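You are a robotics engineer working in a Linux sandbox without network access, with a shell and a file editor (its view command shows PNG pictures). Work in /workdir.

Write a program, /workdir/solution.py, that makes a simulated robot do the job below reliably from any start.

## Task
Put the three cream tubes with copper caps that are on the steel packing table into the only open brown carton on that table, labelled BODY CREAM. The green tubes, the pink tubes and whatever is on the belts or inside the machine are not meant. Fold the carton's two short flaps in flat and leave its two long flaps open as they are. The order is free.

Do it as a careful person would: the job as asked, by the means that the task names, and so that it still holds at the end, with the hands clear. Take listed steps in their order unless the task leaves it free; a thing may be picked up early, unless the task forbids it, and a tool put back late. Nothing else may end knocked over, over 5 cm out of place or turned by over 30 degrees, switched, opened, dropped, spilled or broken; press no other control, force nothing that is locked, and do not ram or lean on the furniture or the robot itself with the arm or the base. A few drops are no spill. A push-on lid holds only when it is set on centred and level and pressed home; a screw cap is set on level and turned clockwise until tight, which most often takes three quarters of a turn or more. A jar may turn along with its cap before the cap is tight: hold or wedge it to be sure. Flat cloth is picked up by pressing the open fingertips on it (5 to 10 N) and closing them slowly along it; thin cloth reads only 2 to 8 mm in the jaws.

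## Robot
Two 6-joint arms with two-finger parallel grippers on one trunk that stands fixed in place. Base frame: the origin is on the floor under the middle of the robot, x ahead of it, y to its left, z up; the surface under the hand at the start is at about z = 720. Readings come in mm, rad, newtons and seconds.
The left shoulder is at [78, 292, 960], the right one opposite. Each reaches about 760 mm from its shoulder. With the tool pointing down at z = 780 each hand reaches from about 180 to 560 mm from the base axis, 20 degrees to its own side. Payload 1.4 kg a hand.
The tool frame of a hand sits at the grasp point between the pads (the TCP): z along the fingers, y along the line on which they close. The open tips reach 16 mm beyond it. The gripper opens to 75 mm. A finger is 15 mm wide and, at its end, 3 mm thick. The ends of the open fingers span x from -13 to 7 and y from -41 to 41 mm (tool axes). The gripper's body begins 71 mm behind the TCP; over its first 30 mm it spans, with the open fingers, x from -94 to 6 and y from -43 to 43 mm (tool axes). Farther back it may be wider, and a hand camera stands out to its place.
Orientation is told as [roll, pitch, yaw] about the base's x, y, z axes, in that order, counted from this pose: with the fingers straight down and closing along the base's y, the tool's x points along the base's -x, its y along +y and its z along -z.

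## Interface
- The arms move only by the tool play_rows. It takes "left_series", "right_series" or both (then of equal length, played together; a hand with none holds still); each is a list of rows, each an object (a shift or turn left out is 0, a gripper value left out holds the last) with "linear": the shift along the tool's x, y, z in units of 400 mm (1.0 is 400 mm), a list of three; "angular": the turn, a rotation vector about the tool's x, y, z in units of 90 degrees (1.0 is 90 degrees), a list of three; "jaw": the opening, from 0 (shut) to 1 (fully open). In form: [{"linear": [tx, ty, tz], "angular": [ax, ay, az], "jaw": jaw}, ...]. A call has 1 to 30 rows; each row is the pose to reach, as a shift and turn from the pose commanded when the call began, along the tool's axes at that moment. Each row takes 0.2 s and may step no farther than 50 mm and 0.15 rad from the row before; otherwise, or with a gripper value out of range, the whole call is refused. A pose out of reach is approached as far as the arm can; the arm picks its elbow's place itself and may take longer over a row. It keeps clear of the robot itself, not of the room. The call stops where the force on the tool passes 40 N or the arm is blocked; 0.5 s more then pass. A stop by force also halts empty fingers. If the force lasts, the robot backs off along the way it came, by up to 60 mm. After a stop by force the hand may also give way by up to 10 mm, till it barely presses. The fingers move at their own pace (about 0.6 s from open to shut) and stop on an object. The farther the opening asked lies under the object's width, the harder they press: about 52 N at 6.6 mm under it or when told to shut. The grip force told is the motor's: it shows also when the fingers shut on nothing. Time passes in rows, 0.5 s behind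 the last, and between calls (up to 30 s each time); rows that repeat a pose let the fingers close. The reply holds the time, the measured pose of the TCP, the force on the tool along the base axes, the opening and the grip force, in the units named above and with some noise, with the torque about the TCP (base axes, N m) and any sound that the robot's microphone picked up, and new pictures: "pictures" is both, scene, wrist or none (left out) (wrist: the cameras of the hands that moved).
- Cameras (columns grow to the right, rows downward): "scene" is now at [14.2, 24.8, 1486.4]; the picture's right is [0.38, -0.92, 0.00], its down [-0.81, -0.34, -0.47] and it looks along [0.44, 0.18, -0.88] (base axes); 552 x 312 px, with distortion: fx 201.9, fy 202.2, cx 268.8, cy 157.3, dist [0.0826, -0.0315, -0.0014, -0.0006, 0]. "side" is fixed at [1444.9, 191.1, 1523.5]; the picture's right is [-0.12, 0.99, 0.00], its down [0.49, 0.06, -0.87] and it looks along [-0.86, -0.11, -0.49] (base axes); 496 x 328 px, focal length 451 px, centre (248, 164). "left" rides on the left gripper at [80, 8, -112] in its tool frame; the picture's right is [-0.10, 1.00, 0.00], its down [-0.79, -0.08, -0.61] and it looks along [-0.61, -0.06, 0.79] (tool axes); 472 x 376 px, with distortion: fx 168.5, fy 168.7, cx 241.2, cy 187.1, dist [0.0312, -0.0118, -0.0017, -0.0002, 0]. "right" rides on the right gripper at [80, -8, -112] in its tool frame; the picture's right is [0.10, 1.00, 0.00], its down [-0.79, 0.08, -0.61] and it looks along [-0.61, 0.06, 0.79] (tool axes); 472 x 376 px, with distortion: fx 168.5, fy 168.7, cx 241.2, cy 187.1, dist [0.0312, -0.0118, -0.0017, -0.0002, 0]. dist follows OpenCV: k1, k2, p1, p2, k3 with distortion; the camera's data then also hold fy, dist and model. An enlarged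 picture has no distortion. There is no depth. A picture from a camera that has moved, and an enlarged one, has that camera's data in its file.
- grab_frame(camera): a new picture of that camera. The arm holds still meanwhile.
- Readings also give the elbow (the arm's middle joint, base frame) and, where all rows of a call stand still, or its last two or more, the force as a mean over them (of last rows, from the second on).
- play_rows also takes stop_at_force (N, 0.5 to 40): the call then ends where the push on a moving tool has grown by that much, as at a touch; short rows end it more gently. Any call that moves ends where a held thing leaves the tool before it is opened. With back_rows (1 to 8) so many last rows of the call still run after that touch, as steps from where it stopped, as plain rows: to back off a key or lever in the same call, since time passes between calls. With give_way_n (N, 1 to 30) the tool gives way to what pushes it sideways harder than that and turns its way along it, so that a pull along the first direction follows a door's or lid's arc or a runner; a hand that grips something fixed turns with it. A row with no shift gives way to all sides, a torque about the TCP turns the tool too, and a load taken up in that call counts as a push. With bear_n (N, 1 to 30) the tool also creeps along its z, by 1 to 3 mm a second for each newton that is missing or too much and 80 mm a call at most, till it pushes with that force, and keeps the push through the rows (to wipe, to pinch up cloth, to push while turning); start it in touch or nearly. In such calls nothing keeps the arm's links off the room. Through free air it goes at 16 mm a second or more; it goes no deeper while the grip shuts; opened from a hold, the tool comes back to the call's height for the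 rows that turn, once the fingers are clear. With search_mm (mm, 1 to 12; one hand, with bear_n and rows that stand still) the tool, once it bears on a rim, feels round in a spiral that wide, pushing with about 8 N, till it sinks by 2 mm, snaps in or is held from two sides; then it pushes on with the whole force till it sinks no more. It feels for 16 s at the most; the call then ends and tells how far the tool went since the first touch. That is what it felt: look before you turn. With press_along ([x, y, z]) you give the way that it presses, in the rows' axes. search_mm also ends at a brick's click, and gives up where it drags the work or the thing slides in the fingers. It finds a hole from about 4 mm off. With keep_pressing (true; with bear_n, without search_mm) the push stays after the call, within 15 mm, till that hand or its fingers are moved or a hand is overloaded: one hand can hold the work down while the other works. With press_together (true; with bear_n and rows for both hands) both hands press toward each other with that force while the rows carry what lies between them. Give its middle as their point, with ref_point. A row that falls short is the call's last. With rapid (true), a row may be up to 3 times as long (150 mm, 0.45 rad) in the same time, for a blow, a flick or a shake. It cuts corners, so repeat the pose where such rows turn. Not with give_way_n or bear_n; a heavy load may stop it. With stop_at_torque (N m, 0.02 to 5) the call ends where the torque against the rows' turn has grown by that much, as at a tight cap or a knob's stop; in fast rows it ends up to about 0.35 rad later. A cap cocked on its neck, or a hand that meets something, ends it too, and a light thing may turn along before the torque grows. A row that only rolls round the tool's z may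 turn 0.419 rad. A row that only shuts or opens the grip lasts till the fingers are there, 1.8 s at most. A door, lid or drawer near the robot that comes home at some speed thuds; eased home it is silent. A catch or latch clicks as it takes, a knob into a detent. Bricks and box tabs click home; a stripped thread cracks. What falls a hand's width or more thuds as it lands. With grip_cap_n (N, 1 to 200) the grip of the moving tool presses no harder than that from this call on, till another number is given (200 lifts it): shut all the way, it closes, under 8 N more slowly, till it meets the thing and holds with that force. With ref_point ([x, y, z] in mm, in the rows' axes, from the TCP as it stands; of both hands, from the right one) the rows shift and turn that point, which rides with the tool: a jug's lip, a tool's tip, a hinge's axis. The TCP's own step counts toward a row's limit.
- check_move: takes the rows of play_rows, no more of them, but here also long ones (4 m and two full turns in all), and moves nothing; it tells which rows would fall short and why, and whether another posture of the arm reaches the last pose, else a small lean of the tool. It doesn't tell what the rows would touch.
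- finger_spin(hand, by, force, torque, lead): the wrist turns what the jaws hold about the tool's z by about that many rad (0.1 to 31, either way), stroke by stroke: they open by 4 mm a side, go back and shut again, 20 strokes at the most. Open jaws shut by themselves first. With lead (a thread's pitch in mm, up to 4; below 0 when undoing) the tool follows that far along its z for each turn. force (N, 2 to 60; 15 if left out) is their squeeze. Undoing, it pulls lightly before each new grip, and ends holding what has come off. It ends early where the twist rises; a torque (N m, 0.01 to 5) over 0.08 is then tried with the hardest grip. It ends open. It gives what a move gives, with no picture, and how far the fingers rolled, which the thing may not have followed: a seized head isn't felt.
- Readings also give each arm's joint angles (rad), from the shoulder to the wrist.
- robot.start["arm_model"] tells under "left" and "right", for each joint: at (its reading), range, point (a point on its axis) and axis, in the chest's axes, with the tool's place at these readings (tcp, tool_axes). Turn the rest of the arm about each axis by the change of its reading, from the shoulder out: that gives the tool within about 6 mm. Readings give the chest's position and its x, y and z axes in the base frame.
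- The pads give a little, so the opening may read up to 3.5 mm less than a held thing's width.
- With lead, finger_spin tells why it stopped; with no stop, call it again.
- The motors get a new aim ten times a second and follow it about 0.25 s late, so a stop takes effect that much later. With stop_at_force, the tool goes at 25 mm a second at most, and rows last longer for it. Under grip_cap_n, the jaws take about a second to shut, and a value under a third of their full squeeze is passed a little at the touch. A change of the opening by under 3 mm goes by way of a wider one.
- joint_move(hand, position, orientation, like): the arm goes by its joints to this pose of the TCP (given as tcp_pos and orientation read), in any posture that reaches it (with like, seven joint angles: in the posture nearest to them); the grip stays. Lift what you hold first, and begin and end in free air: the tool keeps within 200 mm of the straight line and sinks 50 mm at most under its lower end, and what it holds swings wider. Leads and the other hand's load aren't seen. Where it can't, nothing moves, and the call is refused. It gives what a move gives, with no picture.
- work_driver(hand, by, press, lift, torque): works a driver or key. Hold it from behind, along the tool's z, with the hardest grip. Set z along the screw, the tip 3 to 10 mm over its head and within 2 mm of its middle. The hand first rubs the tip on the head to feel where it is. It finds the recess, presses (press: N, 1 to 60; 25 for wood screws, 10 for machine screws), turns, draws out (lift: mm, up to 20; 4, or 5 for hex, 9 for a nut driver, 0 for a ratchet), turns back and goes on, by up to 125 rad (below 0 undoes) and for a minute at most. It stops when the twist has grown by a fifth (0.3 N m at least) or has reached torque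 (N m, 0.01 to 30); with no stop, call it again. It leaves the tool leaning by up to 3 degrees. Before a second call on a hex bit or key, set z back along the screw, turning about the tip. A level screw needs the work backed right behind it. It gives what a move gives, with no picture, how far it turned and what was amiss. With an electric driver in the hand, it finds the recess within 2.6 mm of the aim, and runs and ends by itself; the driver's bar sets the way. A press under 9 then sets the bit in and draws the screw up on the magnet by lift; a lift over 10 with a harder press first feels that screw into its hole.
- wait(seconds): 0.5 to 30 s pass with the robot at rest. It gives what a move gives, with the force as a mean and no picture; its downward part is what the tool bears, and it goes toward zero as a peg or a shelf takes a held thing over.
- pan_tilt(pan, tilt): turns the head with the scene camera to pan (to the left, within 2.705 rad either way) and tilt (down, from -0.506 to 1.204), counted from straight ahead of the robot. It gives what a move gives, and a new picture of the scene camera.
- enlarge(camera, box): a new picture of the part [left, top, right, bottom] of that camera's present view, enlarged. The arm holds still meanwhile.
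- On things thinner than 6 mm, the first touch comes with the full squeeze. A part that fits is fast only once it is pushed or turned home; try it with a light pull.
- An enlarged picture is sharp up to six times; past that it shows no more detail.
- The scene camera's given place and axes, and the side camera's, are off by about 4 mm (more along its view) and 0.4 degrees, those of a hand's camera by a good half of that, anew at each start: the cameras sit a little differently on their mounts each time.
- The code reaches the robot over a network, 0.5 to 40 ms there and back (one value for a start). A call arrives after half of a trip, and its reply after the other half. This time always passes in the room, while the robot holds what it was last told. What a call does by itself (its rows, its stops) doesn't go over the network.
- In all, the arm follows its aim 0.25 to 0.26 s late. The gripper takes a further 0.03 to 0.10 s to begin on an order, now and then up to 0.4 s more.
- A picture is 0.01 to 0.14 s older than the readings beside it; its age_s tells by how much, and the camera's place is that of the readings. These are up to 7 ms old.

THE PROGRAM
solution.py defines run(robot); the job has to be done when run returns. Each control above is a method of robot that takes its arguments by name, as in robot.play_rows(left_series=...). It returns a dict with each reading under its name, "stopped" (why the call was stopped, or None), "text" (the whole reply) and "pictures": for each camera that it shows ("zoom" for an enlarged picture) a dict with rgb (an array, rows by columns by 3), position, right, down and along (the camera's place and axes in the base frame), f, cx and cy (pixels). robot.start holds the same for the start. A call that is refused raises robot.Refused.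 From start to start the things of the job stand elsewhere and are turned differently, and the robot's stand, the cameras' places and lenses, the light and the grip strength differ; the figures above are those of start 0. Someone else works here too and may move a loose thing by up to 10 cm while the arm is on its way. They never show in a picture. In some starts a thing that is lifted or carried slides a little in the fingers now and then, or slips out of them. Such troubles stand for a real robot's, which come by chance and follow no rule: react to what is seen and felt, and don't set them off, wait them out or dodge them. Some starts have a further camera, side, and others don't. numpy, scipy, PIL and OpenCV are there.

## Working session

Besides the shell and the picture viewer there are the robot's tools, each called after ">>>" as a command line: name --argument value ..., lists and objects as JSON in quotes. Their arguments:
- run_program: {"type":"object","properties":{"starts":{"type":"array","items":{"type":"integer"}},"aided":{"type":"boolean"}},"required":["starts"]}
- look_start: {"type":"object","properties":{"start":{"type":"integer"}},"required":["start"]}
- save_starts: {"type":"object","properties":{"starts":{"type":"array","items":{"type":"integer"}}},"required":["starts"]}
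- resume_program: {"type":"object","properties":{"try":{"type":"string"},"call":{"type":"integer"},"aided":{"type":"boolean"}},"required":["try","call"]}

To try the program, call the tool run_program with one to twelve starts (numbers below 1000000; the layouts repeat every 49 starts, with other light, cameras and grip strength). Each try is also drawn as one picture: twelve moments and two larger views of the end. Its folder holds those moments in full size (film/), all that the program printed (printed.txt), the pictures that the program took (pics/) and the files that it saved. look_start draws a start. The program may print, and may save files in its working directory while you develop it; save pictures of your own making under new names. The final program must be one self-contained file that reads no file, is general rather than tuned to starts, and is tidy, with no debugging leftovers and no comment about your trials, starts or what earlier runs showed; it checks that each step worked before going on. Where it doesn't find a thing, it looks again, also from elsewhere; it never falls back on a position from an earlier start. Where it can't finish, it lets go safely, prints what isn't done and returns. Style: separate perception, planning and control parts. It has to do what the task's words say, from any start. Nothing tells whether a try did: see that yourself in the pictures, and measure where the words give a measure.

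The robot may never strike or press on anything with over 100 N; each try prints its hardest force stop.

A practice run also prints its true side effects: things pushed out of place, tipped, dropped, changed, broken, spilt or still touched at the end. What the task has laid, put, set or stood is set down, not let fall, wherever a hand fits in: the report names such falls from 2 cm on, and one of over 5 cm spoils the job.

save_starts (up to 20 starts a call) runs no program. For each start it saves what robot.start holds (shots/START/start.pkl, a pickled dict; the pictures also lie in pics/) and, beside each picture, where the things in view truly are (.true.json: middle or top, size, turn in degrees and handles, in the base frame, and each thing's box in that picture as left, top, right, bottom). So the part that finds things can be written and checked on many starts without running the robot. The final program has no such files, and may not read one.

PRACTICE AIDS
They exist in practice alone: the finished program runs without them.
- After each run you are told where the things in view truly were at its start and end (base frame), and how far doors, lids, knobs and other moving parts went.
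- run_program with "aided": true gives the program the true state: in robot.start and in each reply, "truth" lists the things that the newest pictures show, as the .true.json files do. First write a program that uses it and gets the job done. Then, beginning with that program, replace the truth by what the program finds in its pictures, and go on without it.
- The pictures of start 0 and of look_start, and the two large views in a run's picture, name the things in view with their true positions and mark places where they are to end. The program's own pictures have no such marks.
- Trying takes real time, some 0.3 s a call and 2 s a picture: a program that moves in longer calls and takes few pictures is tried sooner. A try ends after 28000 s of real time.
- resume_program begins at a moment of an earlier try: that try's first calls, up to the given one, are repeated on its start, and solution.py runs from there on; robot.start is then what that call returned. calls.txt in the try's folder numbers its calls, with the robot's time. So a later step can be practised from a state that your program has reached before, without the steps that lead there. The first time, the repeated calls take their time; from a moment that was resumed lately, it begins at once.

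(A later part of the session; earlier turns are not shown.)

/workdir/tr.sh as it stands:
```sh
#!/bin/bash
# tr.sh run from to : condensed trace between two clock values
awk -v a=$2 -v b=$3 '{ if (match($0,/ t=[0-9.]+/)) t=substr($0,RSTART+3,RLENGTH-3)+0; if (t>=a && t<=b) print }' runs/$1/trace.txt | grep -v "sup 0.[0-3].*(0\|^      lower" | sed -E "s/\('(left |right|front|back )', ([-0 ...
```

>>> run_program --starts '[18,22,34,35,38,39,41,42,44,46]'

```text
start 18: the program ran to its end; ended at 434 s after 197 calls; force stops 0; side effects: none; picture: runs/023_start18/film.png
truly, at the start (base frame, mm): body cream tube middle [430.0, 304.0, 730.0], turned 0.0 degrees; cardboard carton middle [475.0, 9.0, 777.0], turned -95.0 degrees; body cream tube middle [370.0, -257.0, 730.0], turned 0.0 degrees; body cream tube middle [510.0, -256.0, 730.0], turned 0.0 degrees; left carton flap middle [486.0, 121.0, 859.0], turned to -35.0 degrees (shut 90.0, open 0.0); right carton flap middle [464.0, -103.0, 859.0], turned to -35.0 degrees (shut 90.0, open 0.0); front carton flap middle [387.0, 17.0, 862.0], turned to -35.0 degrees (shut 90.0, open 0.0); tube cap middle [370.0, -336.0, 740.0], turned 0.0 degrees; back carton flap middle [563.0, 1.0, 862.0], turned to -35.0 degrees (shut 90.0, open 0.0); tube cap middle [430.0, 225.0, 740.0], turned 0.0 degrees; tube cap middle [510.0, -335.0, 740.0], turned 0.0 degrees
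truly, at the end (base frame, mm): body cream tube middle [508.0, 9.0, 736.0], turned -1.0 degrees; cardboard carton middle [475.0, 9.0, 777.0], turned -95.0 degrees; body cream tube middle [446.0, 17.0, 736.0], turned 0.0 degrees; body cream tube middle [460.0, 12.0, 759.0], turned 156.0 degrees; left carton flap middle [481.0, 69.0, 832.0], turned to 89.1 degrees (shut 90.0, open 0.0); right carton flap middle [469.0, -50.0, 832.0], turned to 88.6 degrees (shut 90.0, open 0.0); tube cap middle [338.0, 627.0, 740.0], turned 178.0 degrees; lot card middle [335.0, -660.0, 721.0], turned -90.0 degrees; foot balm tube middle [340.0, 706.0, 730.0], turned 178.0 degrees; rubber stamp middle [470.0, -630.0, 759.0], turned -85.0 degrees; foot balm tube middle [410.0, 704.0, 730.0], turned -6.0 degrees; tube cap middle [538.0, 629.0, 755.0], turned 90.0 degrees; ink pad middle [460.0, -745.0, 728.0], turned -90.0 degrees; tube cap middle [418.0, 783.0, 740.0], turned -6.0 degrees
truly, parts that move: left carton flap turns from 90 (shut) to 0 (open) degrees: -35 at the start, -35 to 89.2 on the way, 89.1 at the end; right carton flap turns from 90 (shut) to 0 (open) degrees: -35 at the start, -80.8 to 88.6 on the way, 88.6 at the end; front carton flap turns from 90 (shut) to 0 (open) degrees: -35 at the start, -35 to -34.9 on the way, -34.9 at the end; back carton flap turns from 90 (shut) to 0 (open) degrees: -35 at the start, -35 to -34.9 on the way, -34.9 at the end; carton belt button slides from 0 (shut) to 4 (open) mm: -0 at the start, -0 to -0 on the way, -0 at the end; tray belt button slides from 0 (shut) to 4 (open) mm: -0 at the start, -0 to -0 on the way, -0 at the end; belt speed switch turns from -40 (shut) to 40 (open) degrees: -40 at the start, -40 to -40 on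 the way, -40 at the end
Looking again: the tube did not get down into the carton
Looking again: the tube did not get down into the carton
Done: three tubes packed and both short flaps folded in.

start 22: the program ran to its end; ended at 490 s after 213 calls; force stops 0; side effects: none; picture: runs/023_start22/film.png
truly, at the start (base frame, mm): body cream tube middle [480.0, 354.0, 730.0], turned 0.0 degrees; cardboard carton middle [518.0, 14.0, 777.0], turned -101.0 degrees; body cream tube middle [420.0, -207.0, 730.0], turned 0.0 degrees; body cream tube middle [560.0, -206.0, 730.0], turned 0.0 degrees; left carton flap middle [540.0, 124.0, 859.0], turned to -35.0 degrees (shut 90.0, open 0.0); right carton flap middle [496.0, -97.0, 859.0], turned to -35.0 degrees (shut 90.0, open 0.0); front carton flap middle [431.0, 31.0, 862.0], turned to -35.0 degrees (shut 90.0, open 0.0); tube cap middle [420.0, -286.0, 740.0], turned 0.0 degrees; tube cap middle [388.0, 677.0, 740.0], turned 178.0 degrees; back carton flap middle [605.0, -4.0, 862.0], turned to -35.0 degrees (shut 90.0, open 0.0); tube cap middle [480.0, 275.0, 740.0], turned 0.0 degrees; tube cap middle [560.0, -285.0, 740.0], turned 0.0 degrees; foot balm tube middle [390.0, 756.0, 730.0], turned 178.0 degrees
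truly, at the end (base frame, mm): body cream tube middle [557.0, 12.0, 736.0], turned -7.0 degrees; cardboard carton middle [518.0, 13.0, 777.0], turned -101.0 degrees; body cream tube middle [544.0, 8.0, 759.0], turned 177.0 degrees; body cream tube middle [505.0, 27.0, 736.0], turned -4.0 degrees; left carton flap middle [530.0, 72.0, 831.0], turned to 91.2 degrees (shut 90.0, open 0.0); right carton flap middle [506.0, -45.0, 832.0], turned to 88.7 degrees (shut 90.0, open 0.0); lot card middle [385.0, -610.0, 721.0], turned -90.0 degrees; tube cap middle [388.0, 677.0, 740.0], turned 178.0 degrees; foot balm tube middle [390.0, 756.0, 730.0], turned 178.0 degrees; rubber stamp middle [520.0, -580.0, 759.0], turned -85.0 degrees; ink pad middle [510.0, -695.0, 728.0], turned -90.0 degrees
truly, parts that move: left carton flap turns from 90 (shut) to 0 (open) degrees: -35 at the start, -35 to 91.4 on the way, 91.2 at the end; right carton flap turns from 90 (shut) to 0 (open) degrees: -35 at the start, -78.3 to 88.7 on the way, 88.7 at the end; front carton flap turns from 90 (shut) to 0 (open) degrees: -35 at the start, -35 to -34.9 on the way, -34.9 at the end; back carton flap turns from 90 (shut) to 0 (open) degrees: -35 at the start, -35 to -34.9 on the way, -34.9 at the end; carton belt button slides from 0 (shut) to 4 (open) mm: -0 at the start, -0 to -0 on the way, -0 at the end; tray belt button slides from 0 (shut) to 4 (open) mm: -0 at the start, -0 to -0 on the way, -0 at the end; belt speed switch turns from -40 (shut) to 40 (open) degrees: -40 at the start, -40 to -40 on the way, -40 at the end; tube belt button slides from 0 (shut) to 4 (open) mm: -0 at the start, -0 to -0 on the way, -0 at the end
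Looking again: the tube slipped out of the left hand
Looking again: the tube did not get down into the carton
Looking again: the tube did not get down into the carton
Done: three tubes packed and both short flaps folded in.

start 34: the program ran to its end; ended at 338 s after 151 calls; force stops 0; side effects: none; picture: runs/023_start34/film.png
truly, at the start (base frame, mm): body cream tube middle [430.0, 354.0, 730.0], turned 0.0 degrees; cardboard carton middle [450.0, 78.0, 777.0], turned 16.0 degrees; body cream tube middle [370.0, -207.0, 730.0], turned 0.0 degrees; body cream tube middle [510.0, -206.0, 730.0], turned 0.0 degrees; left carton flap middle [342.0, 46.0, 859.0], turned to -35.0 degrees (shut 90.0, open 0.0); right carton flap middle [558.0, 110.0, 859.0], turned to -35.0 degrees (shut 90.0, open 0.0); back carton flap middle [425.0, 163.0, 862.0], turned to -35.0 degrees (shut 90.0, open 0.0); front carton flap middle [475.0, -7.0, 862.0], turned to -35.0 degrees (shut 90.0, open 0.0); tube cap middle [430.0, 275.0, 740.0], turned 0.0 degrees; tube cap middle [370.0, -286.0, 740.0], turned 0.0 degrees; tube cap middle [510.0, -285.0, 740.0], turned 0.0 degrees
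truly, at the end (base frame, mm): body cream tube middle [453.0, 51.0, 736.0], turned 111.0 degrees; cardboard carton middle [450.0, 78.0, 777.0], turned 16.0 degrees; body cream tube middle [453.0, 109.0, 736.0], turned -76.0 degrees; body cream tube middle [452.0, 71.0, 759.0], turned -66.0 degrees; left carton flap middle [392.0, 61.0, 833.0], turned to 86.7 degrees (shut 90.0, open 0.0); right carton flap middle [508.0, 95.0, 833.0], turned to 87.8 degrees (shut 90.0, open 0.0); lot card middle [335.0, -610.0, 721.0], turned -90.0 degrees; tube cap middle [338.0, 677.0, 740.0], turned 178.0 degrees; foot balm tube middle [340.0, 756.0, 730.0], turned 178.0 degrees; rubber stamp middle [470.0, -580.0, 759.0], turned -85.0 degrees; ink pad middle [460.0, -695.0, 728.0], turned -90.0 degrees; foot balm tube middle [410.0, 754.0, 730.0], turned -6.0 degrees
truly, parts that move: left carton flap turns from 90 (shut) to 0 (open) degrees: -35 at the start, -74.5 to 86.7 on the way, 86.7 at the end; right carton flap turns from 90 (shut) to 0 (open) degrees: -35 at the start, -35 to 87.9 on the way, 87.8 at the end; back carton flap turns from 90 (shut) to 0 (open) degrees: -35 at the start, -35 to -34.9 on the way, -34.9 at the end; front carton flap turns from 90 (shut) to 0 (open) degrees: -35 at the start, -35 to -34.9 on the way, -34.9 at the end; carton belt button slides from 0 (shut) to 4 (open) mm: -0 at the start, -0 to -0 on the way, -0 at the end; tray belt button slides from 0 (shut) to 4 (open) mm: -0 at the start, -0 to -0 on the way, -0 at the end; belt speed switch turns from -40 (shut) to 40 (open) degrees: -40 at the start, -40 to -40 on the way, -40 at the end; tube belt button slides from 0 (shut) to 4 (open) mm: -0 at the start, -0 to -0 on the way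, -0 at the end
Done: three tubes packed and both short flaps folded in.

start 35: the program ran to its end; ended at 555 s after 230 calls; force stops 0; side effects: none; picture: runs/023_start35/film.png
truly, at the start (base frame, mm): body cream tube middle [430.0, 354.0, 730.0], turned 0.0 degrees; cardboard carton middle [341.0, 130.0, 777.0], turned -177.0 degrees; body cream tube middle [370.0, -206.0, 730.0], turned 0.0 degrees; body cream tube middle [510.0, -206.0, 730.0], turned 0.0 degrees; left carton flap middle [454.0, 135.0, 859.0], turned to -35.0 degrees (shut 90.0, open 0.0); right carton flap middle [228.0, 125.0, 859.0], turned to -35.0 degrees (shut 90.0, open 0.0); tube cap middle [370.0, -286.0, 740.0], turned 0.0 degrees; front carton flap middle [337.0, 219.0, 862.0], turned to -35.0 degrees (shut 90.0, open 0.0); tube cap middle [510.0, -285.0, 740.0], turned 0.0 degrees; back carton flap middle [345.0, 41.0, 862.0], turned to -35.0 degrees (shut 90.0, open 0.0); tube cap middle [430.0, 275.0, 740.0], turned 0.0 degrees; carton belt button middle [630.0, -495.0, 791.0], slid to -0.0 (shut 0.0, open 4.0); rubber stamp middle [470.0, -580.0, 759.0], turned -85.0 degrees; lot card middle [335.0, -610.0, 721.0], turned -90.0 degrees; tray belt button middle [630.0, -555.0, 791.0], slid to -0.0 (shut 0.0, open 4.0); belt speed switch middle [711.0, -525.0, 800.0], turned to -40.0 degrees (shut -40.0, open 40.0)
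truly, at the end (base frame, mm): body cream tube middle [353.0, 92.0, 736.0], turned -89.0 degrees; cardboard carton middle [340.0, 131.0, 777.0], turned -178.0 degrees; body cream tube middle [348.0, 172.0, 736.0], turned -89.0 degrees; body cream tube middle [339.0, 138.0, 745.0], turned 86.0 degrees; left carton flap middle [400.0, 133.0, 832.0], turned to 88.5 degrees (shut 90.0, open 0.0); right carton flap middle [280.0, 129.0, 834.0], turned to 85.6 degrees (shut 90.0, open 0.0); lot card middle [335.0, -610.0, 721.0], turned -90.0 degrees; tube cap middle [337.0, 677.0, 740.0], turned 178.0 degrees; front carton flap middle [337.0, 219.0, 862.0], turned to -34.9 degrees (shut 90.0, open 0.0); rubber stamp middle [470.0, -580.0, 759.0], turned -85.0 degrees; foot balm tube middle [340.0, 756.0, 730.0], turned 178.0 degrees; ink pad middle [460.0, -695.0, 728.0], turned -90.0 degrees; foot balm tube middle [409.0, 754.0, 730.0], turned -6.0 degrees; tube cap middle [268.0, 171.0, 745.0], turned -89.0 degrees
truly, parts that move: left carton flap turns from 90 (shut) to 0 (open) degrees: -35 at the start, -77.9 to 88.5 on the way, 88.5 at the end; right carton flap turns from 90 (shut) to 0 (open) degrees: -35 at the start, -35 to 85.8 on the way, 85.6 at the end; front carton flap turns from 90 (shut) to 0 (open) degrees: -35 at the start, -35 to -34.9 on the way, -34.9 at the end; back carton flap turns from 90 (shut) to 0 (open) degrees: -35 at the start, -43.4 to -35 on the way, -43.2 at the end; carton belt button slides from 0 (shut) to 4 (open) mm: -0 at the start, -0 to -0 on the way, -0 at the end; tray belt button slides from 0 (shut) to 4 (open) mm: -0 at the start, -0 to -0 on the way, -0 at the end; belt speed switch turns from -40 (shut) to 40 (open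) degrees: -40 at the start, -40 to -40 on the way, -40 at the end; tube belt button slides from 0 (shut) to 4 (open) mm: -0 at the start, -0 to -0 on the way, -0 at the end
Looking again: the tube slipped out of the right hand
Looking again: the right arm stopped: stopped in row 2 (right hand): the held thing left the tool; the commanded pose is now the measured one
Looking again: the tube slipped out of the right hand
Looking again: the right arm stopped: stopped in row 2 (right hand): the held thing left the tool; the commanded pose is now the measured one
Looking again: the tube did not get down into the carton
Looking again: the tube did not get down into the carton
Done: three tubes packed and both short flaps folded in.

start 38: the program ran to its end; ended at 287 s after 133 calls; force stops 0; side effects: none; picture: runs/023_start38/film.png
truly, at the start (base frame, mm): body cream tube middle [380.0, 304.0, 730.0], turned 0.0 degrees; cardboard carton middle [430.0, 65.0, 777.0], turned -8.0 degrees; body cream tube middle [320.0, -256.0, 730.0], turned 0.0 degrees; body cream tube middle [460.0, -256.0, 730.0], turned 0.0 degrees; left carton flap middle [318.0, 81.0, 859.0], turned to -35.0 degrees (shut 90.0, open 0.0); right carton flap middle [542.0, 49.0, 859.0], turned to -35.0 degrees (shut 90.0, open 0.0); front carton flap middle [418.0, -23.0, 862.0], turned to -35.0 degrees (shut 90.0, open 0.0); tube cap middle [288.0, 627.0, 740.0], turned 178.0 degrees; back carton flap middle [442.0, 153.0, 862.0], turned to -35.0 degrees (shut 90.0, open 0.0); foot balm tube middle [290.0, 706.0, 730.0], turned 178.0 degrees; tube cap middle [320.0, -336.0, 740.0], turned 0.0 degrees; tube cap middle [488.0, 629.0, 755.0], turned 90.0 degrees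; tube cap middle [380.0, 225.0, 740.0], turned 0.0 degrees; foot balm tube middle [360.0, 704.0, 730.0], turned -6.0 degrees; tube cap middle [460.0, -335.0, 740.0], turned 0.0 degrees; hand cream tube middle [568.0, 629.0, 753.0], turned 90.0 degrees
truly, at the end (base frame, mm): body cream tube middle [419.0, 38.0, 736.0], turned 82.0 degrees; cardboard carton middle [430.0, 61.0, 777.0], turned -8.0 degrees; body cream tube middle [432.0, 75.0, 757.0], turned -91.0 degrees; body cream tube middle [425.0, 99.0, 736.0], turned 80.0 degrees; left carton flap middle [371.0, 69.0, 833.0], turned to 88.1 degrees (shut 90.0, open 0.0); right carton flap middle [489.0, 53.0, 833.0], turned to 87.5 degrees (shut 90.0, open 0.0); tube cap middle [288.0, 627.0, 740.0], turned 178.0 degrees; lot card middle [285.0, -660.0, 721.0], turned -90.0 degrees; foot balm tube middle [290.0, 706.0, 730.0], turned 178.0 degrees; rubber stamp middle [420.0, -630.0, 759.0], turned -85.0 degrees; foot balm tube middle [360.0, 704.0, 730.0], turned -6.0 degrees; tube cap middle [488.0, 629.0, 755.0], turned 90.0 degrees; ink pad middle [410.0, -745.0, 728.0], turned -90.0 degrees; tube cap middle [368.0, 783.0, 740.0], turned -6.0 degrees; carton belt button middle [580.0, -545.0, 791.0], slid to -0.0 (shut 0.0, open 4.0); tube cap middle [489.0, 730.0, 755.0], turned 90.0 degrees
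truly, parts that move: left carton flap turns from 90 (shut) to 0 (open) degrees: -35 at the start, -35.1 to 88.3 on the way, 88.1 at the end; right carton flap turns from 90 (shut) to 0 (open) degrees: -35 at the start, -35 to 87.5 on the way, 87.5 at the end; front carton flap turns from 90 (shut) to 0 (open) degrees: -35 at the start, -35.1 to -35 on the way, -35 at the end; back carton flap turns from 90 (shut) to 0 (open) degrees: -35 at the start, -35.1 to -35 on the way, -35 at the end; carton belt button slides from 0 (shut) to 4 (open) mm: -0 at the start, -0 to -0 on the way, -0 at the end; tray belt button slides from 0 (shut) to 4 (open) mm: -0 at the start, -0 to -0 on the way, -0 at the end; belt speed switch turns from -40 (shut) to 40 (open) degrees: -40 at the start, -40 to -40 on the way, -40 at the end; front carton flap turns from 90 (shut) to 0 (open) degrees: -35 at the start, -35 to -35 on the way, -35 at the end
Done: three tubes packed and both short flaps folded in.

start 39: the program ran to its end; ended at 329 s after 149 calls; force stops 0; side effects: tube on the floor; tube/cap on the floor; picture: runs/023_start39/film.png
truly, at the start (base frame, mm): body cream tube middle [480.0, 354.0, 730.0], turned 0.0 degrees; cardboard carton middle [518.0, 103.0, 777.0], turned 146.0 degrees; body cream tube middle [420.0, -206.0, 730.0], turned 0.0 degrees; body cream tube middle [560.0, -206.0, 730.0], turned 0.0 degrees; left carton flap middle [612.0, 40.0, 859.0], turned to -35.0 degrees (shut 90.0, open 0.0); right carton flap middle [424.0, 166.0, 859.0], turned to -35.0 degrees (shut 90.0, open 0.0); back carton flap middle [469.0, 29.0, 862.0], turned to -35.0 degrees (shut 90.0, open 0.0); tube cap middle [420.0, -286.0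, 740.0], turned 0.0 degrees; tube cap middle [387.0, 677.0, 740.0], turned 178.0 degrees; foot balm tube middle [390.0, 756.0, 730.0], turned 178.0 degrees; tube cap middle [480.0, 275.0, 740.0], turned 0.0 degrees; front carton flap middle [567.0, 177.0, 862.0], turned to -35.0 degrees (shut 90.0, open 0.0); tube cap middle [560.0, -285.0, 740.0], turned 0.0 degrees
truly, at the end (base frame, mm): body cream tube middle [477.0, 263.0, 10.0], turned -82.0 degrees; cardboard carton middle [518.0, 102.0, 777.0], turned 146.0 degrees; body cream tube middle [533.0, 124.0, 760.0], turned -128.0 degrees; body cream tube middle [531.0, 140.0, 736.0], turned 64.0 degrees; left carton flap middle [568.0, 69.0, 833.0], turned to 87.6 degrees (shut 90.0, open 0.0); right carton flap middle [468.0, 136.0, 835.0], turned to 84.5 degrees (shut 90.0, open 0.0); lot card middle [385.0, -610.0, 721.0], turned -90.0 degrees; tube cap middle [387.0, 677.0, 740.0], turned 178.0 degrees; foot balm tube middle [390.0, 756.0, 730.0], turned 178.0 degrees; rubber stamp middle [520.0, -580.0, 759.0], turned -85.0 degrees
truly, parts that move: left carton flap turns from 90 (shut) to 0 (open) degrees: -35 at the start, -35 to 87.6 on the way, 87.6 at the end; right carton flap turns from 90 (shut) to 0 (open) degrees: -35 at the start, -35 to 84.6 on the way, 84.5 at the end; back carton flap turns from 90 (shut) to 0 (open) degrees: -35 at the start, -35 to -34.9 on the way, -34.9 at the end; front carton flap turns from 90 (shut) to 0 (open) degrees: -35 at the start, -35 to -34.9 on the way, -34.9 at the end; carton belt button slides from 0 (shut) to 4 (open) mm: -0 at the start, -0 to -0 on the way, -0 at the end; tray belt button slides from 0 (shut) to 4 (open) mm: -0 at the start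, -0 to -0 on the way, -0 at the end; belt speed switch turns from -40 (shut) to 40 (open) degrees: -40 at the start, -40 to -40 on the way, -40 at the end; tube belt button slides from 0 (shut) to 4 (open) mm: -0 at the start, -0 to -0 on the way, -0 at the end
Looking again: the tube slipped out of the right hand
Done: three tubes packed and both short flaps folded in.

start 41: the program ran to its end; ended at 348 s after 159 calls; force stops 0; side effects: none; picture: runs/023_start41/film.png
truly, at the start (base frame, mm): body cream tube middle [380.0, 404.0, 730.0], turned 0.0 degrees; cardboard carton middle [469.0, 79.0, 777.0], turned -116.0 degrees; body cream tube middle [320.0, -156.0, 730.0], turned 0.0 degrees; body cream tube middle [460.0, -156.0, 730.0], turned 0.0 degrees; left carton flap middle [519.0, 180.0, 859.0], turned to -35.0 degrees (shut 90.0, open 0.0); right carton flap middle [419.0, -22.0, 859.0], turned to -35.0 degrees (shut 90.0, open 0.0); front carton flap middle [389.0, 118.0, 862.0], turned to -35.0 degrees (shut 90.0, open 0.0); tube cap middle [320.0, -236.0, 740.0], turned 0.0 degrees; back carton flap middle [549.0, 40.0, 862.0], turned to -35.0 degrees (shut 90.0, open 0.0); tube cap middle [380.0, 325.0, 740.0], turned 0.0 degrees; tube cap middle [460.0, -235.0, 740.0], turned 0.0 degrees
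truly, at the end (base frame, mm): body cream tube middle [504.0, 68.0, 736.0], turned -28.0 degrees; cardboard carton middle [471.0, 77.0, 777.0], turned -115.0 degrees; body cream tube middle [456.0, 97.0, 736.0], turned -22.0 degrees; body cream tube middle [501.0, 81.0, 755.0], turned -29.0 degrees; left carton flap middle [496.0, 131.0, 833.0], turned to 87.6 degrees (shut 90.0, open 0.0); right carton flap middle [445.0, 23.0, 833.0], turned to 87.6 degrees (shut 90.0, open 0.0); lot card middle [285.0, -560.0, 721.0], turned -90.0 degrees; rubber stamp middle [420.0, -530.0, 759.0], turned -85.0 degrees; tube cap middle [287.0, 727.0, 740.0], turned 178.0 degrees; ink pad middle [410.0, -645.0, 728.0], turned -90.0 degrees; foot balm tube middle [290.0, 806.0, 730.0], turned 178.0 degrees; tube cap middle [488.0, 729.0, 755.0], turned 90.0 degrees; tray belt button middle [580.0, -505.0, 791.0], slid to -0.0 (shut 0.0, open 4.0); foot balm tube middle [359.0, 804.0, 730.0], turned -6.0 degrees; tube belt button middle [580.0, -565.0, 791.0], slid to -0.0 (shut 0.0, open 4.0); carton belt button middle [580.0, -445.0, 791.0], slid to -0.0 (shut 0.0, open 4.0)
truly, parts that move: left carton flap turns from 90 (shut) to 0 (open) degrees: -35 at the start, -78.6 to 87.6 on the way, 87.6 at the end; right carton flap turns from 90 (shut) to 0 (open) degrees: -35 at the start, -35.5 to 87.9 on the way, 87.6 at the end; front carton flap turns from 90 (shut) to 0 (open) degrees: -35 at the start, -35 to -34.9 on the way, -34.9 at the end; back carton flap turns from 90 (shut) to 0 (open) degrees: -35 at the start, -35 to -34.9 on the way, -34.9 at the end; tray belt button slides from 0 (shut) to 4 (open) mm: -0 at the start, -0 to -0 on the way, -0 at the end; tube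 belt button slides from 0 (shut) to 4 (open) mm: -0 at the start, -0 to -0 on the way, -0 at the end; carton belt button slides from 0 (shut) to 4 (open) mm: -0 at the start, -0 to -0 on the way, -0 at the end; front folder spindle knob turns from 0 (shut) to 180 (open) degrees: 0 at the start, 0 to 0 on the way, 0 at the end
Done: three tubes packed and both short flaps folded in.

start 42: the program ran to its end; ended at 706 s after 293 calls; force stops 0; side effects: none; picture: runs/023_start42/film.png
truly, at the start (base frame, mm): body cream tube middle [380.0, 354.0, 730.0], turned 0.0 degrees; cardboard carton middle [425.0, 16.0, 777.0], turned -101.0 degrees; body cream tube middle [320.0, -206.0, 730.0], turned 0.0 degrees; body cream tube middle [460.0, -206.0, 730.0], turned 0.0 degrees; left carton flap middle [447.0, 126.0, 859.0], turned to -35.0 degrees (shut 90.0, open 0.0); right carton flap middle [403.0, -95.0, 859.0], turned to -35.0 degrees (shut 90.0, open 0.0); front carton flap middle [338.0, 33.0, 862.0], turned to -35.0 degrees (shut 90.0, open 0.0); back carton flap middle [512.0, -2.0, 862.0], turned to -35.0 degrees (shut 90.0, open 0.0); tube cap middle [380.0, 275.0, 740.0], turned 0.0 degrees; tube cap middle [320.0, -286.0, 740.0], turned 0.0 degrees; tube cap middle [460.0, -285.0, 740.0], turned 0.0 degrees
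truly, at the end (base frame, mm): body cream tube middle [391.0, 360.0, 730.0], turned -7.0 degrees; cardboard carton middle [425.0, 16.0, 777.0], turned -101.0 degrees; body cream tube middle [403.0, 31.0, 736.0], turned -11.0 degrees; body cream tube middle [460.0, 18.0, 736.0], turned -10.0 degrees; left carton flap middle [447.0, 126.0, 859.0], turned to -34.9 degrees (shut 90.0, open 0.0); right carton flap middle [413.0, -43.0, 833.0], turned to 88.1 degrees (shut 90.0, open 0.0); lot card middle [285.0, -610.0, 721.0], turned -90.0 degrees; tube cap middle [288.0, 677.0, 740.0], turned 178.0 degrees; rubber stamp middle [420.0, -580.0, 759.0], turned -85.0 degrees; foot balm tube middle [290.0, 756.0, 730.0], turned 178.0 degrees; ink pad middle [410.0, -695.0, 728.0], turned -90.0 degrees; foot balm tube middle [360.0, 754.0, 730.0], turned -6.0 degrees; tube cap middle [381.0, 281.0, 740.0], turned -7.0 degrees; tube cap middle [488.0, 679.0, 755.0], turned 90.0 degrees; carton belt button middle [580.0, -495.0, 791.0], slid to -0.0 (shut 0.0, open 4.0); tray belt button middle [580.0, -555.0, 791.0], slid to -0.0 (shut 0.0, open 4.0)
truly, parts that move: left carton flap turns from 90 (shut) to 0 (open) degrees: -35 at the start, -35 to -34.9 on the way, -34.9 at the end; right carton flap turns from 90 (shut) to 0 (open) degrees: -35 at the start, -78.6 to 88.1 on the way, 88.1 at the end; front carton flap turns from 90 (shut) to 0 (open) degrees: -35 at the start, -35 to -34.9 on the way, -34.9 at the end; back carton flap turns from 90 (shut) to 0 (open) degrees: -35 at the start, -35 to -34.9 on the way, -34.9 at the end; carton belt button slides from 0 (shut) to 4 (open) mm: -0 at the start, -0 to -0 on the way, -0 at the end; tray belt button slides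 from 0 (shut) to 4 (open) mm: -0 at the start, -0 to -0 on the way, -0 at the end; belt speed switch turns from -40 (shut) to 40 (open) degrees: -40 at the start, -40 to -40 on the way, -40 at the end; tube belt button slides from 0 (shut) to 4 (open) mm: -0 at the start, -0 to -0 on the way, -0 at the end
Looking again: the tube has shifted in the fingers
Looking again: the tube has shifted in the fingers
Looking again: the tube has shifted in the fingers
Looking again: the tube has shifted in the fingers
Looking again: the tube is not where it was
Looking again: the tube is not where it was
Looking again: the carton is not where it was
Looking again: the carton is not where it was
Looking again: the carton is not where it was
Looking again: the carton is not where it was
Looking again: the carton is not where it was
Looking again: the carton is not where it was
Looking again: the carton is not where it was
Looking again: the carton is not where it was
Not done: 1 of the tubes are not known to be in the carton; a short flap stands at -36 instead of 90 degrees

start 44: the program ran to its end; ended at 342 s after 153 calls; force stops 0; side effects: none; picture: runs/023_start44/film.png
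truly, at the start (base frame, mm): body cream tube middle [380.0, 304.0, 730.0], turned 0.0 degrees; cardboard carton middle [475.0, 45.0, 777.0], turned 47.0 degrees; body cream tube middle [320.0, -256.0, 730.0], turned 0.0 degrees; body cream tube middle [460.0, -256.0, 730.0], turned 0.0 degrees; left carton flap middle [398.0, -38.0, 859.0], turned to -35.0 degrees (shut 90.0, open 0.0); right carton flap middle [552.0, 128.0, 859.0], turned to -35.0 degrees (shut 90.0, open 0.0); back carton flap middle [410.0, 105.0, 862.0], turned to -35.0 degrees (shut 90.0, open 0.0); tube cap middle [288.0, 627.0, 740.0], turned 178.0 degrees; front carton flap middle [540.0, -15.0, 862.0], turned to -35.0 degrees (shut 90.0, open 0.0); foot balm tube middle [290.0, 706.0, 730.0], turned 178.0 degrees; tube cap middle [320.0, -336.0, 740.0], turned 0.0 degrees; tube cap middle [488.0, 629.0, 755.0], turned 90.0 degrees; foot balm tube middle [360.0, 704.0, 730.0], turned -6.0 degrees; tube cap middle [380.0, 225.0, 740.0], turned 0.0 degrees; tube cap middle [460.0, -335.0, 740.0], turned 0.0 degrees; hand cream tube middle [568.0, 629.0, 753.0], turned 90.0 degrees
truly, at the end (base frame, mm): body cream tube middle [509.0, 27.0, 736.0], turned -43.0 degrees; cardboard carton middle [474.0, 46.0, 777.0], turned 47.0 degrees; body cream tube middle [468.0, 66.0, 736.0], turned -42.0 degrees; body cream tube middle [483.0, 55.0, 756.0], turned -37.0 degrees; left carton flap middle [433.0, 2.0, 833.0], turned to 87.7 degrees (shut 90.0, open 0.0); right carton flap middle [515.0, 90.0, 832.0], turned to 89.2 degrees (shut 90.0, open 0.0); tube cap middle [288.0, 627.0, 740.0], turned 178.0 degrees; lot card middle [285.0, -660.0, 721.0], turned -90.0 degrees; foot balm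 tube middle [290.0, 706.0, 730.0], turned 178.0 degrees; rubber stamp middle [420.0, -630.0, 759.0], turned -85.0 degrees; foot balm tube middle [360.0, 704.0, 730.0], turned -6.0 degrees; tube cap middle [488.0, 629.0, 755.0], turned 90.0 degrees; tube cap middle [368.0, 783.0, 740.0], turned -6.0 degrees; ink pad middle [410.0, -745.0, 728.0], turned -90.0 degrees; tube cap middle [489.0, 730.0, 755.0], turned 90.0 degrees; carton belt button middle [580.0, -545.0, 791.0], slid to -0.0 (shut 0.0, open 4.0)
truly, parts that move: left carton flap turns from 90 (shut) to 0 (open) degrees: -35 at the start, -76.9 to 87.7 on the way, 87.7 at the end; right carton flap turns from 90 (shut) to 0 (open) degrees: -35 at the start, -35 to 89.4 on the way, 89.2 at the end; back carton flap turns from 90 (shut) to 0 (open) degrees: -35 at the start, -35 to -34.8 on the way, -34.8 at the end; front carton flap turns from 90 (shut) to 0 (open) degrees: -35 at the start, -35 to -34.8 on the way, -34.8 at the end; front folder spindle knob turns from 0 (shut) to 180 (open) degrees: 0 at the start, 0 to 0 on the way, 0 at the end; front carton flap turns from 90 (shut) to 0 (open) degrees: -35 at the start, -35 to -35 on the way, -35 at the end; front carton flap turns from 90 (shut) to 0 (open) degrees: -8 at the start, -8 to -8 on the way, -8 at the end; front carton flap turns from 90 (shut) to 0 (open) degrees: -35 at the start, -35 to -34.9 on the way, -34.9 at the end
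Done: three tubes packed and both short flaps folded in.

start 46: the program ran to its end; ended at 331 s after 149 calls; force stops 0; side effects: none; picture: runs/023_start46/film.png
truly, at the start (base frame, mm): body cream tube middle [480.0, 354.0, 730.0], turned 0.0 degrees; cardboard carton middle [442.0, 81.0, 777.0], turned -138.0 degrees; body cream tube middle [420.0, -207.0, 730.0], turned 0.0 degrees; body cream tube middle [560.0, -206.0, 730.0], turned 0.0 degrees; left carton flap middle [526.0, 156.0, 859.0], turned to -35.0 degrees (shut 90.0, open 0.0); right carton flap middle [358.0, 6.0, 859.0], turned to -35.0 degrees (shut 90.0, open 0.0); back carton flap middle [501.0, 15.0, 862.0], turned to -35.0 degrees (shut 90.0, open 0.0); front carton flap middle [383.0, 147.0, 862.0], turned to -35.0 degrees (shut 90.0, open 0.0); tube cap middle [388.0, 677.0, 740.0], turned 178.0 degrees; tube cap middle [420.0, -286.0, 740.0], turned 0.0 degrees; foot balm tube middle [390.0, 756.0, 730.0], turned 178.0 degrees; tube cap middle [480.0, 275.0, 740.0], turned 0.0 degrees
truly, at the end (base frame, mm): body cream tube middle [468.0, 67.0, 736.0], turned -47.0 degrees; cardboard carton middle [443.0, 83.0, 777.0], turned -138.0 degrees; body cream tube middle [436.0, 108.0, 736.0], turned -43.0 degrees; body cream tube middle [443.0, 88.0, 759.0], turned 106.0 degrees; left carton flap middle [487.0, 123.0, 833.0], turned to 87.7 degrees (shut 90.0, open 0.0); right carton flap middle [398.0, 43.0, 832.0], turned to 90.0 degrees (shut 90.0, open 0.0); lot card middle [385.0, -610.0, 721.0], turned -90.0 degrees; tube cap middle [388.0, 677.0, 740.0], turned 178.0 degrees; foot balm tube middle [390.0, 756.0, 730.0], turned 178.0 degrees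; rubber stamp middle [520.0, -580.0, 759.0], turned -85.0 degrees; ink pad middle [510.0, -695.0, 728.0], turned -90.0 degrees
truly, parts that move: left carton flap turns from 90 (shut) to 0 (open) degrees: -35 at the start, -35 to 87.9 on the way, 87.7 at the end; right carton flap turns from 90 (shut) to 0 (open) degrees: -35 at the start, -74.5 to 90 on the way, 90 at the end; back carton flap turns from 90 (shut) to 0 (open) degrees: -35 at the start, -35 to -34.9 on the way, -34.9 at the end; front carton flap turns from 90 (shut) to 0 (open) degrees: -35 at the start, -35 to -34.9 on the way, -34.9 at the end; carton belt button slides from 0 (shut) to 4 (open) mm: -0 at the start, -0 to -0 on the way, -0 at the end; tray belt button slides from 0 (shut) to 4 (open) mm: -0 at the start, -0 to -0 on the way, -0 at the end; belt speed switch turns from -40 (shut) to 40 (open) degrees: -40 at the start, -40 to -40 on the way, -40 at the end
Done: three tubes packed and both short flaps folded in.
```

```bash
cd /workdir && ./tr.sh 023_start39 20 200 170 | grep -v "push_flap\|sup 0.[2-5].*/1[0-9][0-9]" | head -90
```

```text
 travel right t=49.7 p=[ 553. -234.4 832.7] lag=[-0.6 1.6 0.2] o=60.0 
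 #3 tube [ 560. -211.9] -90.1 bias [-4.4 -6. -1.7 -5.8 2.1 6.4] sup 0.89/76 
 pick right t=51.5 p=[ 558.6 -234.8 785.4] lag=[-2.1 -2.4 -9.2] o=60.0 
 #4 tube [ 559.9 -212.6] -90.2 bias [-3.8 -3.6 -1.6 -6.3 2.1 6.8] sup 0.86/76 
 pick right t=53.3 p=[ 556.6 -241.9 738. ] lag=[ 0.5 -1.2 -8.9] o=60.0 
 pick right t=54.6 p=[ 556.4 -242. 737.5] lag=[ 0.7 -1.1 -8.4] o=42.7 
 withdraw right t=56.6 p=[ 548.9 -236.3 817.7] lag=[ 3.4 2.9 15.1] o=42.7 
 #5 held d=[ 0.8 0.4 0.5 -0.1 -0.7 0.6] tip [ 31.9 -0.9 -12.3] sup 0.75/34 
 descent cost 9 rest [-0.8 27.5 25.5] 
 travel right t=61.5 p=[532.1 79. 940.7] lag=[ 1.9 2. -0.2] o=42.3 
 #6 held d=[-0.3 1.6 -0.1 -0.1 -0.3 1.9] tip [ 32.2 0.8 -12.1] sup 0.85/36 
 #6 carton [516.7 101.7] -33.7 flaps [-36. -35.4 -35.6 -36. ] +-[1. 1.7] bias [ 3.8 -13.5 -12.7 -11.4 2.6 4.3] sup 0.91/76 
 descent cost 7 rest [-1. 28.5 24.3] 
 place right t=64.5 p=[536.1 80.3 868.6] lag=[2.6 5.8 2. ] o=42.3 
 #7 held d=[ 0.2 0.3 -0.1 -0. 0.1 -0.1] tip [ 32. 1.1 -12.2] sup 0.88/34 
 #7 carton [516.7 101.7] -33.7 flaps [-36. -35.4 -35.5 -35.7] +-[1.3 1.7] bias [ 3.6 -13.5 -11.7 -11.9 1.6 4.8] sup 0.91/79 
 descent cost 8 rest [-1. 28.3 24.4] 
 lowered: tube at [538. 137.6 749.2] 
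 let_go right t=74.0 p=[561.1 120.3 755.9] lag=[ -3.4 -5. -10. ] o=52.8 
 withdraw right t=77.2 p=[535.2 81.5 926.1] lag=[ 0.3 1.5 15.1] o=52.8 
 #8 carton [516.7 101.7] -33.7 flaps [-36.1 -35.4 -36.9 -37.5] +-[0.9 1.7] bias [ 3.1 -12.7 -14.3 -12.1 1.8 4.3] sup 0.86/108 
 filling 0.33 
 travel right t=85.7 p=[ 203.6 -536. 1005.8] lag=[-0.5 3.3 -0.1] o=52.8 
 #10 carton [517. 100.7] -33.7 flaps [-35.9 -35.3 -35.8 -35.4] +-[1.8 0.7]  sup 0.87/161 
 #10 tube [ 419.9 -212.8] -90.0  sup 0.89/67 
 #10 tube [478.8 347.9] -90.1  sup 0.92/76 
SURVEY carton [517. 100.7] -33.7 flaps [-35.9 -35.3 -35.8 -35.4] loose [[420, -213], [479, 348]] packed [(42, 0, 0)] (3.5s)
PLAN flaps [-35.9 -35.3] left cost 10 tube [478.8 347.9] flip False place 34 pitch -21 tilt 1 slot -34/0/0 (14.3s)
 travel left t=108.1 p=[478.7 334. 837.3] lag=[-1.2 -3. -4.4] o=59.8 
 #11 tube [478.8 347.9] -90.1 bias [-1.4 -0.8 -2.5 0.4 0.7 0.3] sup 0.95/77 
 pick left t=109.9 p=[479.7 322.7 782.1] lag=[-1.5 -2.1 -5.2] o=59.8 
 #12 tube [478.6 347.8] -90.1 bias [-0.6 -0.5 -3.1 0.2 0.4 0.2] sup 0.96/64 
 pick left t=111.7 p=[478.6 315.3 740.6] lag=[-1.6 -3.8 -6.3] o=59.8 
 pick left t=113.0 p=[477.8 314.4 738.6] lag=[-0.8 -2.9 -4.3] o=41.8 
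 withdraw left t=115.0 p=[476.1 329.5 823.5] lag=[1.3 1.5 9.5] o=41.8 
 #13 held d=[-0.2 1.2 0.2 -0.4 0.1 1.3] tip [ 40. 0.8 -11.3] sup 0.92/31 
 descent cost 9 rest [-294.5 -31.8 17.4] 
 travel left t=120.2 p=[274.3 220.8 938.3] lag=[ 1.5 -1.7 3.4] o=41.8 
 #14 held d=[-0.2 0.5 0. -0. 0.2 0.2] tip [ 40.1 1.2 -11.2] sup 0.95/32 
 #14 carton [517. 100.7] -33.7 flaps [-35.9 -34.4 -35.9 -35.5] +-[1.7 1. ] bias [-3.9 -0.3 -7.2 1.5 0.2 0.5] sup 0.69/72 
 descent cost 9 rest [-294.4 -32.1 17.3] 
 place left t=123.1 p=[273.3 221.5 871.2] lag=[ 2.7 -2.4 0.6] o=41.8 
 #15 held d=[-0.1 0. 0.1 0.2 0.1 -0.4] tip [ 40.2 1.3 -11.1] sup 0.95/32 
 #15 carton [517. 100.8] -33.7 flaps [-35.9 -35.9 -35.9 -35.4] +-[1.7 0.8] bias [-2.4 -1. -5.9 0.8 0.7 0.7] sup 0.84/41 
 descent cost 9 rest [-294.6 -32.3 17.3] 
 lowered: tube at [255. 234.8 729.4] 
 let_go left t=135.7 p=[268.8 203.4 738.1] lag=[ 0.3 -0.5 -0.1] o=52.8 ['heard: thud, thud']
 withdraw left t=140.4 p=[273.6 220.5 937.3] lag=[ 3. -1.3 4.6] o=52.8 
 #16 carton [517. 100.7] -33.7 flaps [-35.9 -34.1 -36.9 -36. ] +-[1.7 0.9] bias [-3.2 -1.1 -6.6 1. 0.6 0.2] sup 0.71/75 
 filling 0.41 
 travel left t=144.3 p=[ 200.1 518.4 1012.6] lag=[-3.3 0.5 0.8] o=52.8 
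 #18 carton [517. 100.7] -33.7 flaps [-35.9 -35.3 -35.8 -35.3] +-[1.8 0.7]  sup 0.88/161 
 #18 tube [ 420. -212.9] -90.0  sup 0.89/67 
SURVEY carton [517. 100.7] -33.7 flaps [-35.9 -35.3 -35.8 -35.3] loose [[420, -213]] packed [(42, 0, 0), (-34, 0, 0)] (3.3s)
PLAN flaps [-35.9 -35.3] right cost 23 tube [ 420. -212.9] flip True place -10 pitch -11 tilt -0 slot 34/21/1 (16.4s)
 travel right t=169.6 p=[ 423.9 -190.1 833.8] lag=[-3.5 -0.6 -6.2] o=60.2 
 #19 tube [ 420. -212.8] -90.0 bias [-6.9 -2.2 -3.3 -6.2 2.1 7.2] sup 0.90/66 
 pick right t=171.4 p=[ 422.2 -195.3 775.5] lag=[-2. -1. -4.6] o=60.2 
 #20 tube [ 419.6 -213.3] -90.1 bias [-5.4 -0.6 -3.7 -6.9 1.6 7.7] sup 0.86/65 
 pick right t=173.2 p=[ 422.6 -201.5 737.1] lag=[-5. 0.1 -8.7] o=60.0 
 settle_on right t=173.9 p=[ 422.2 -200.5 736.8] lag=[ -7.5 0.1 -12.4] o=60.0 
 pick right t=175.1 p=[ 424.1 -200.3 736.6] lag=[ -9.4 -0.1 -12.2] o=46.2 
 withdraw right t=177.7 p=[ 420.2 -195. 822. ] lag=[0. 0. 0.] o=0.9 stopped in row 7 (right hand): the held thing left the tool; the commanded pose is now the measured on
Looking again: the tube slipped out of the right hand
 travel right t=182.7 p=[ 192.2 -518.6 1012.7] lag=[ 2.4 -2. 3.6] o=0.9 
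 #22 carton [517.1 100.6] -33.7 flaps [-35.9 -35.3 -35.6 -35.4] +-[1.9 0.7]  sup 0.86/161 
 #22 tube [ 402.5 -187.4] -101.8  sup 0.90/68 
SURVEY carton [517.1 100.6] -33.7 flaps [-35.9 -35.3 -35.6 -35.4] loose [[402, -187]] packed [(42, 0, 0), (-34, 0, 0)] (3.5s)
PLAN flaps [-35.9 -35.3] right cost 19 tube [ 402.5 -187.4] flip True place -11 pitch 3 tilt -2 slot 34/21/1 (19.3s)
```

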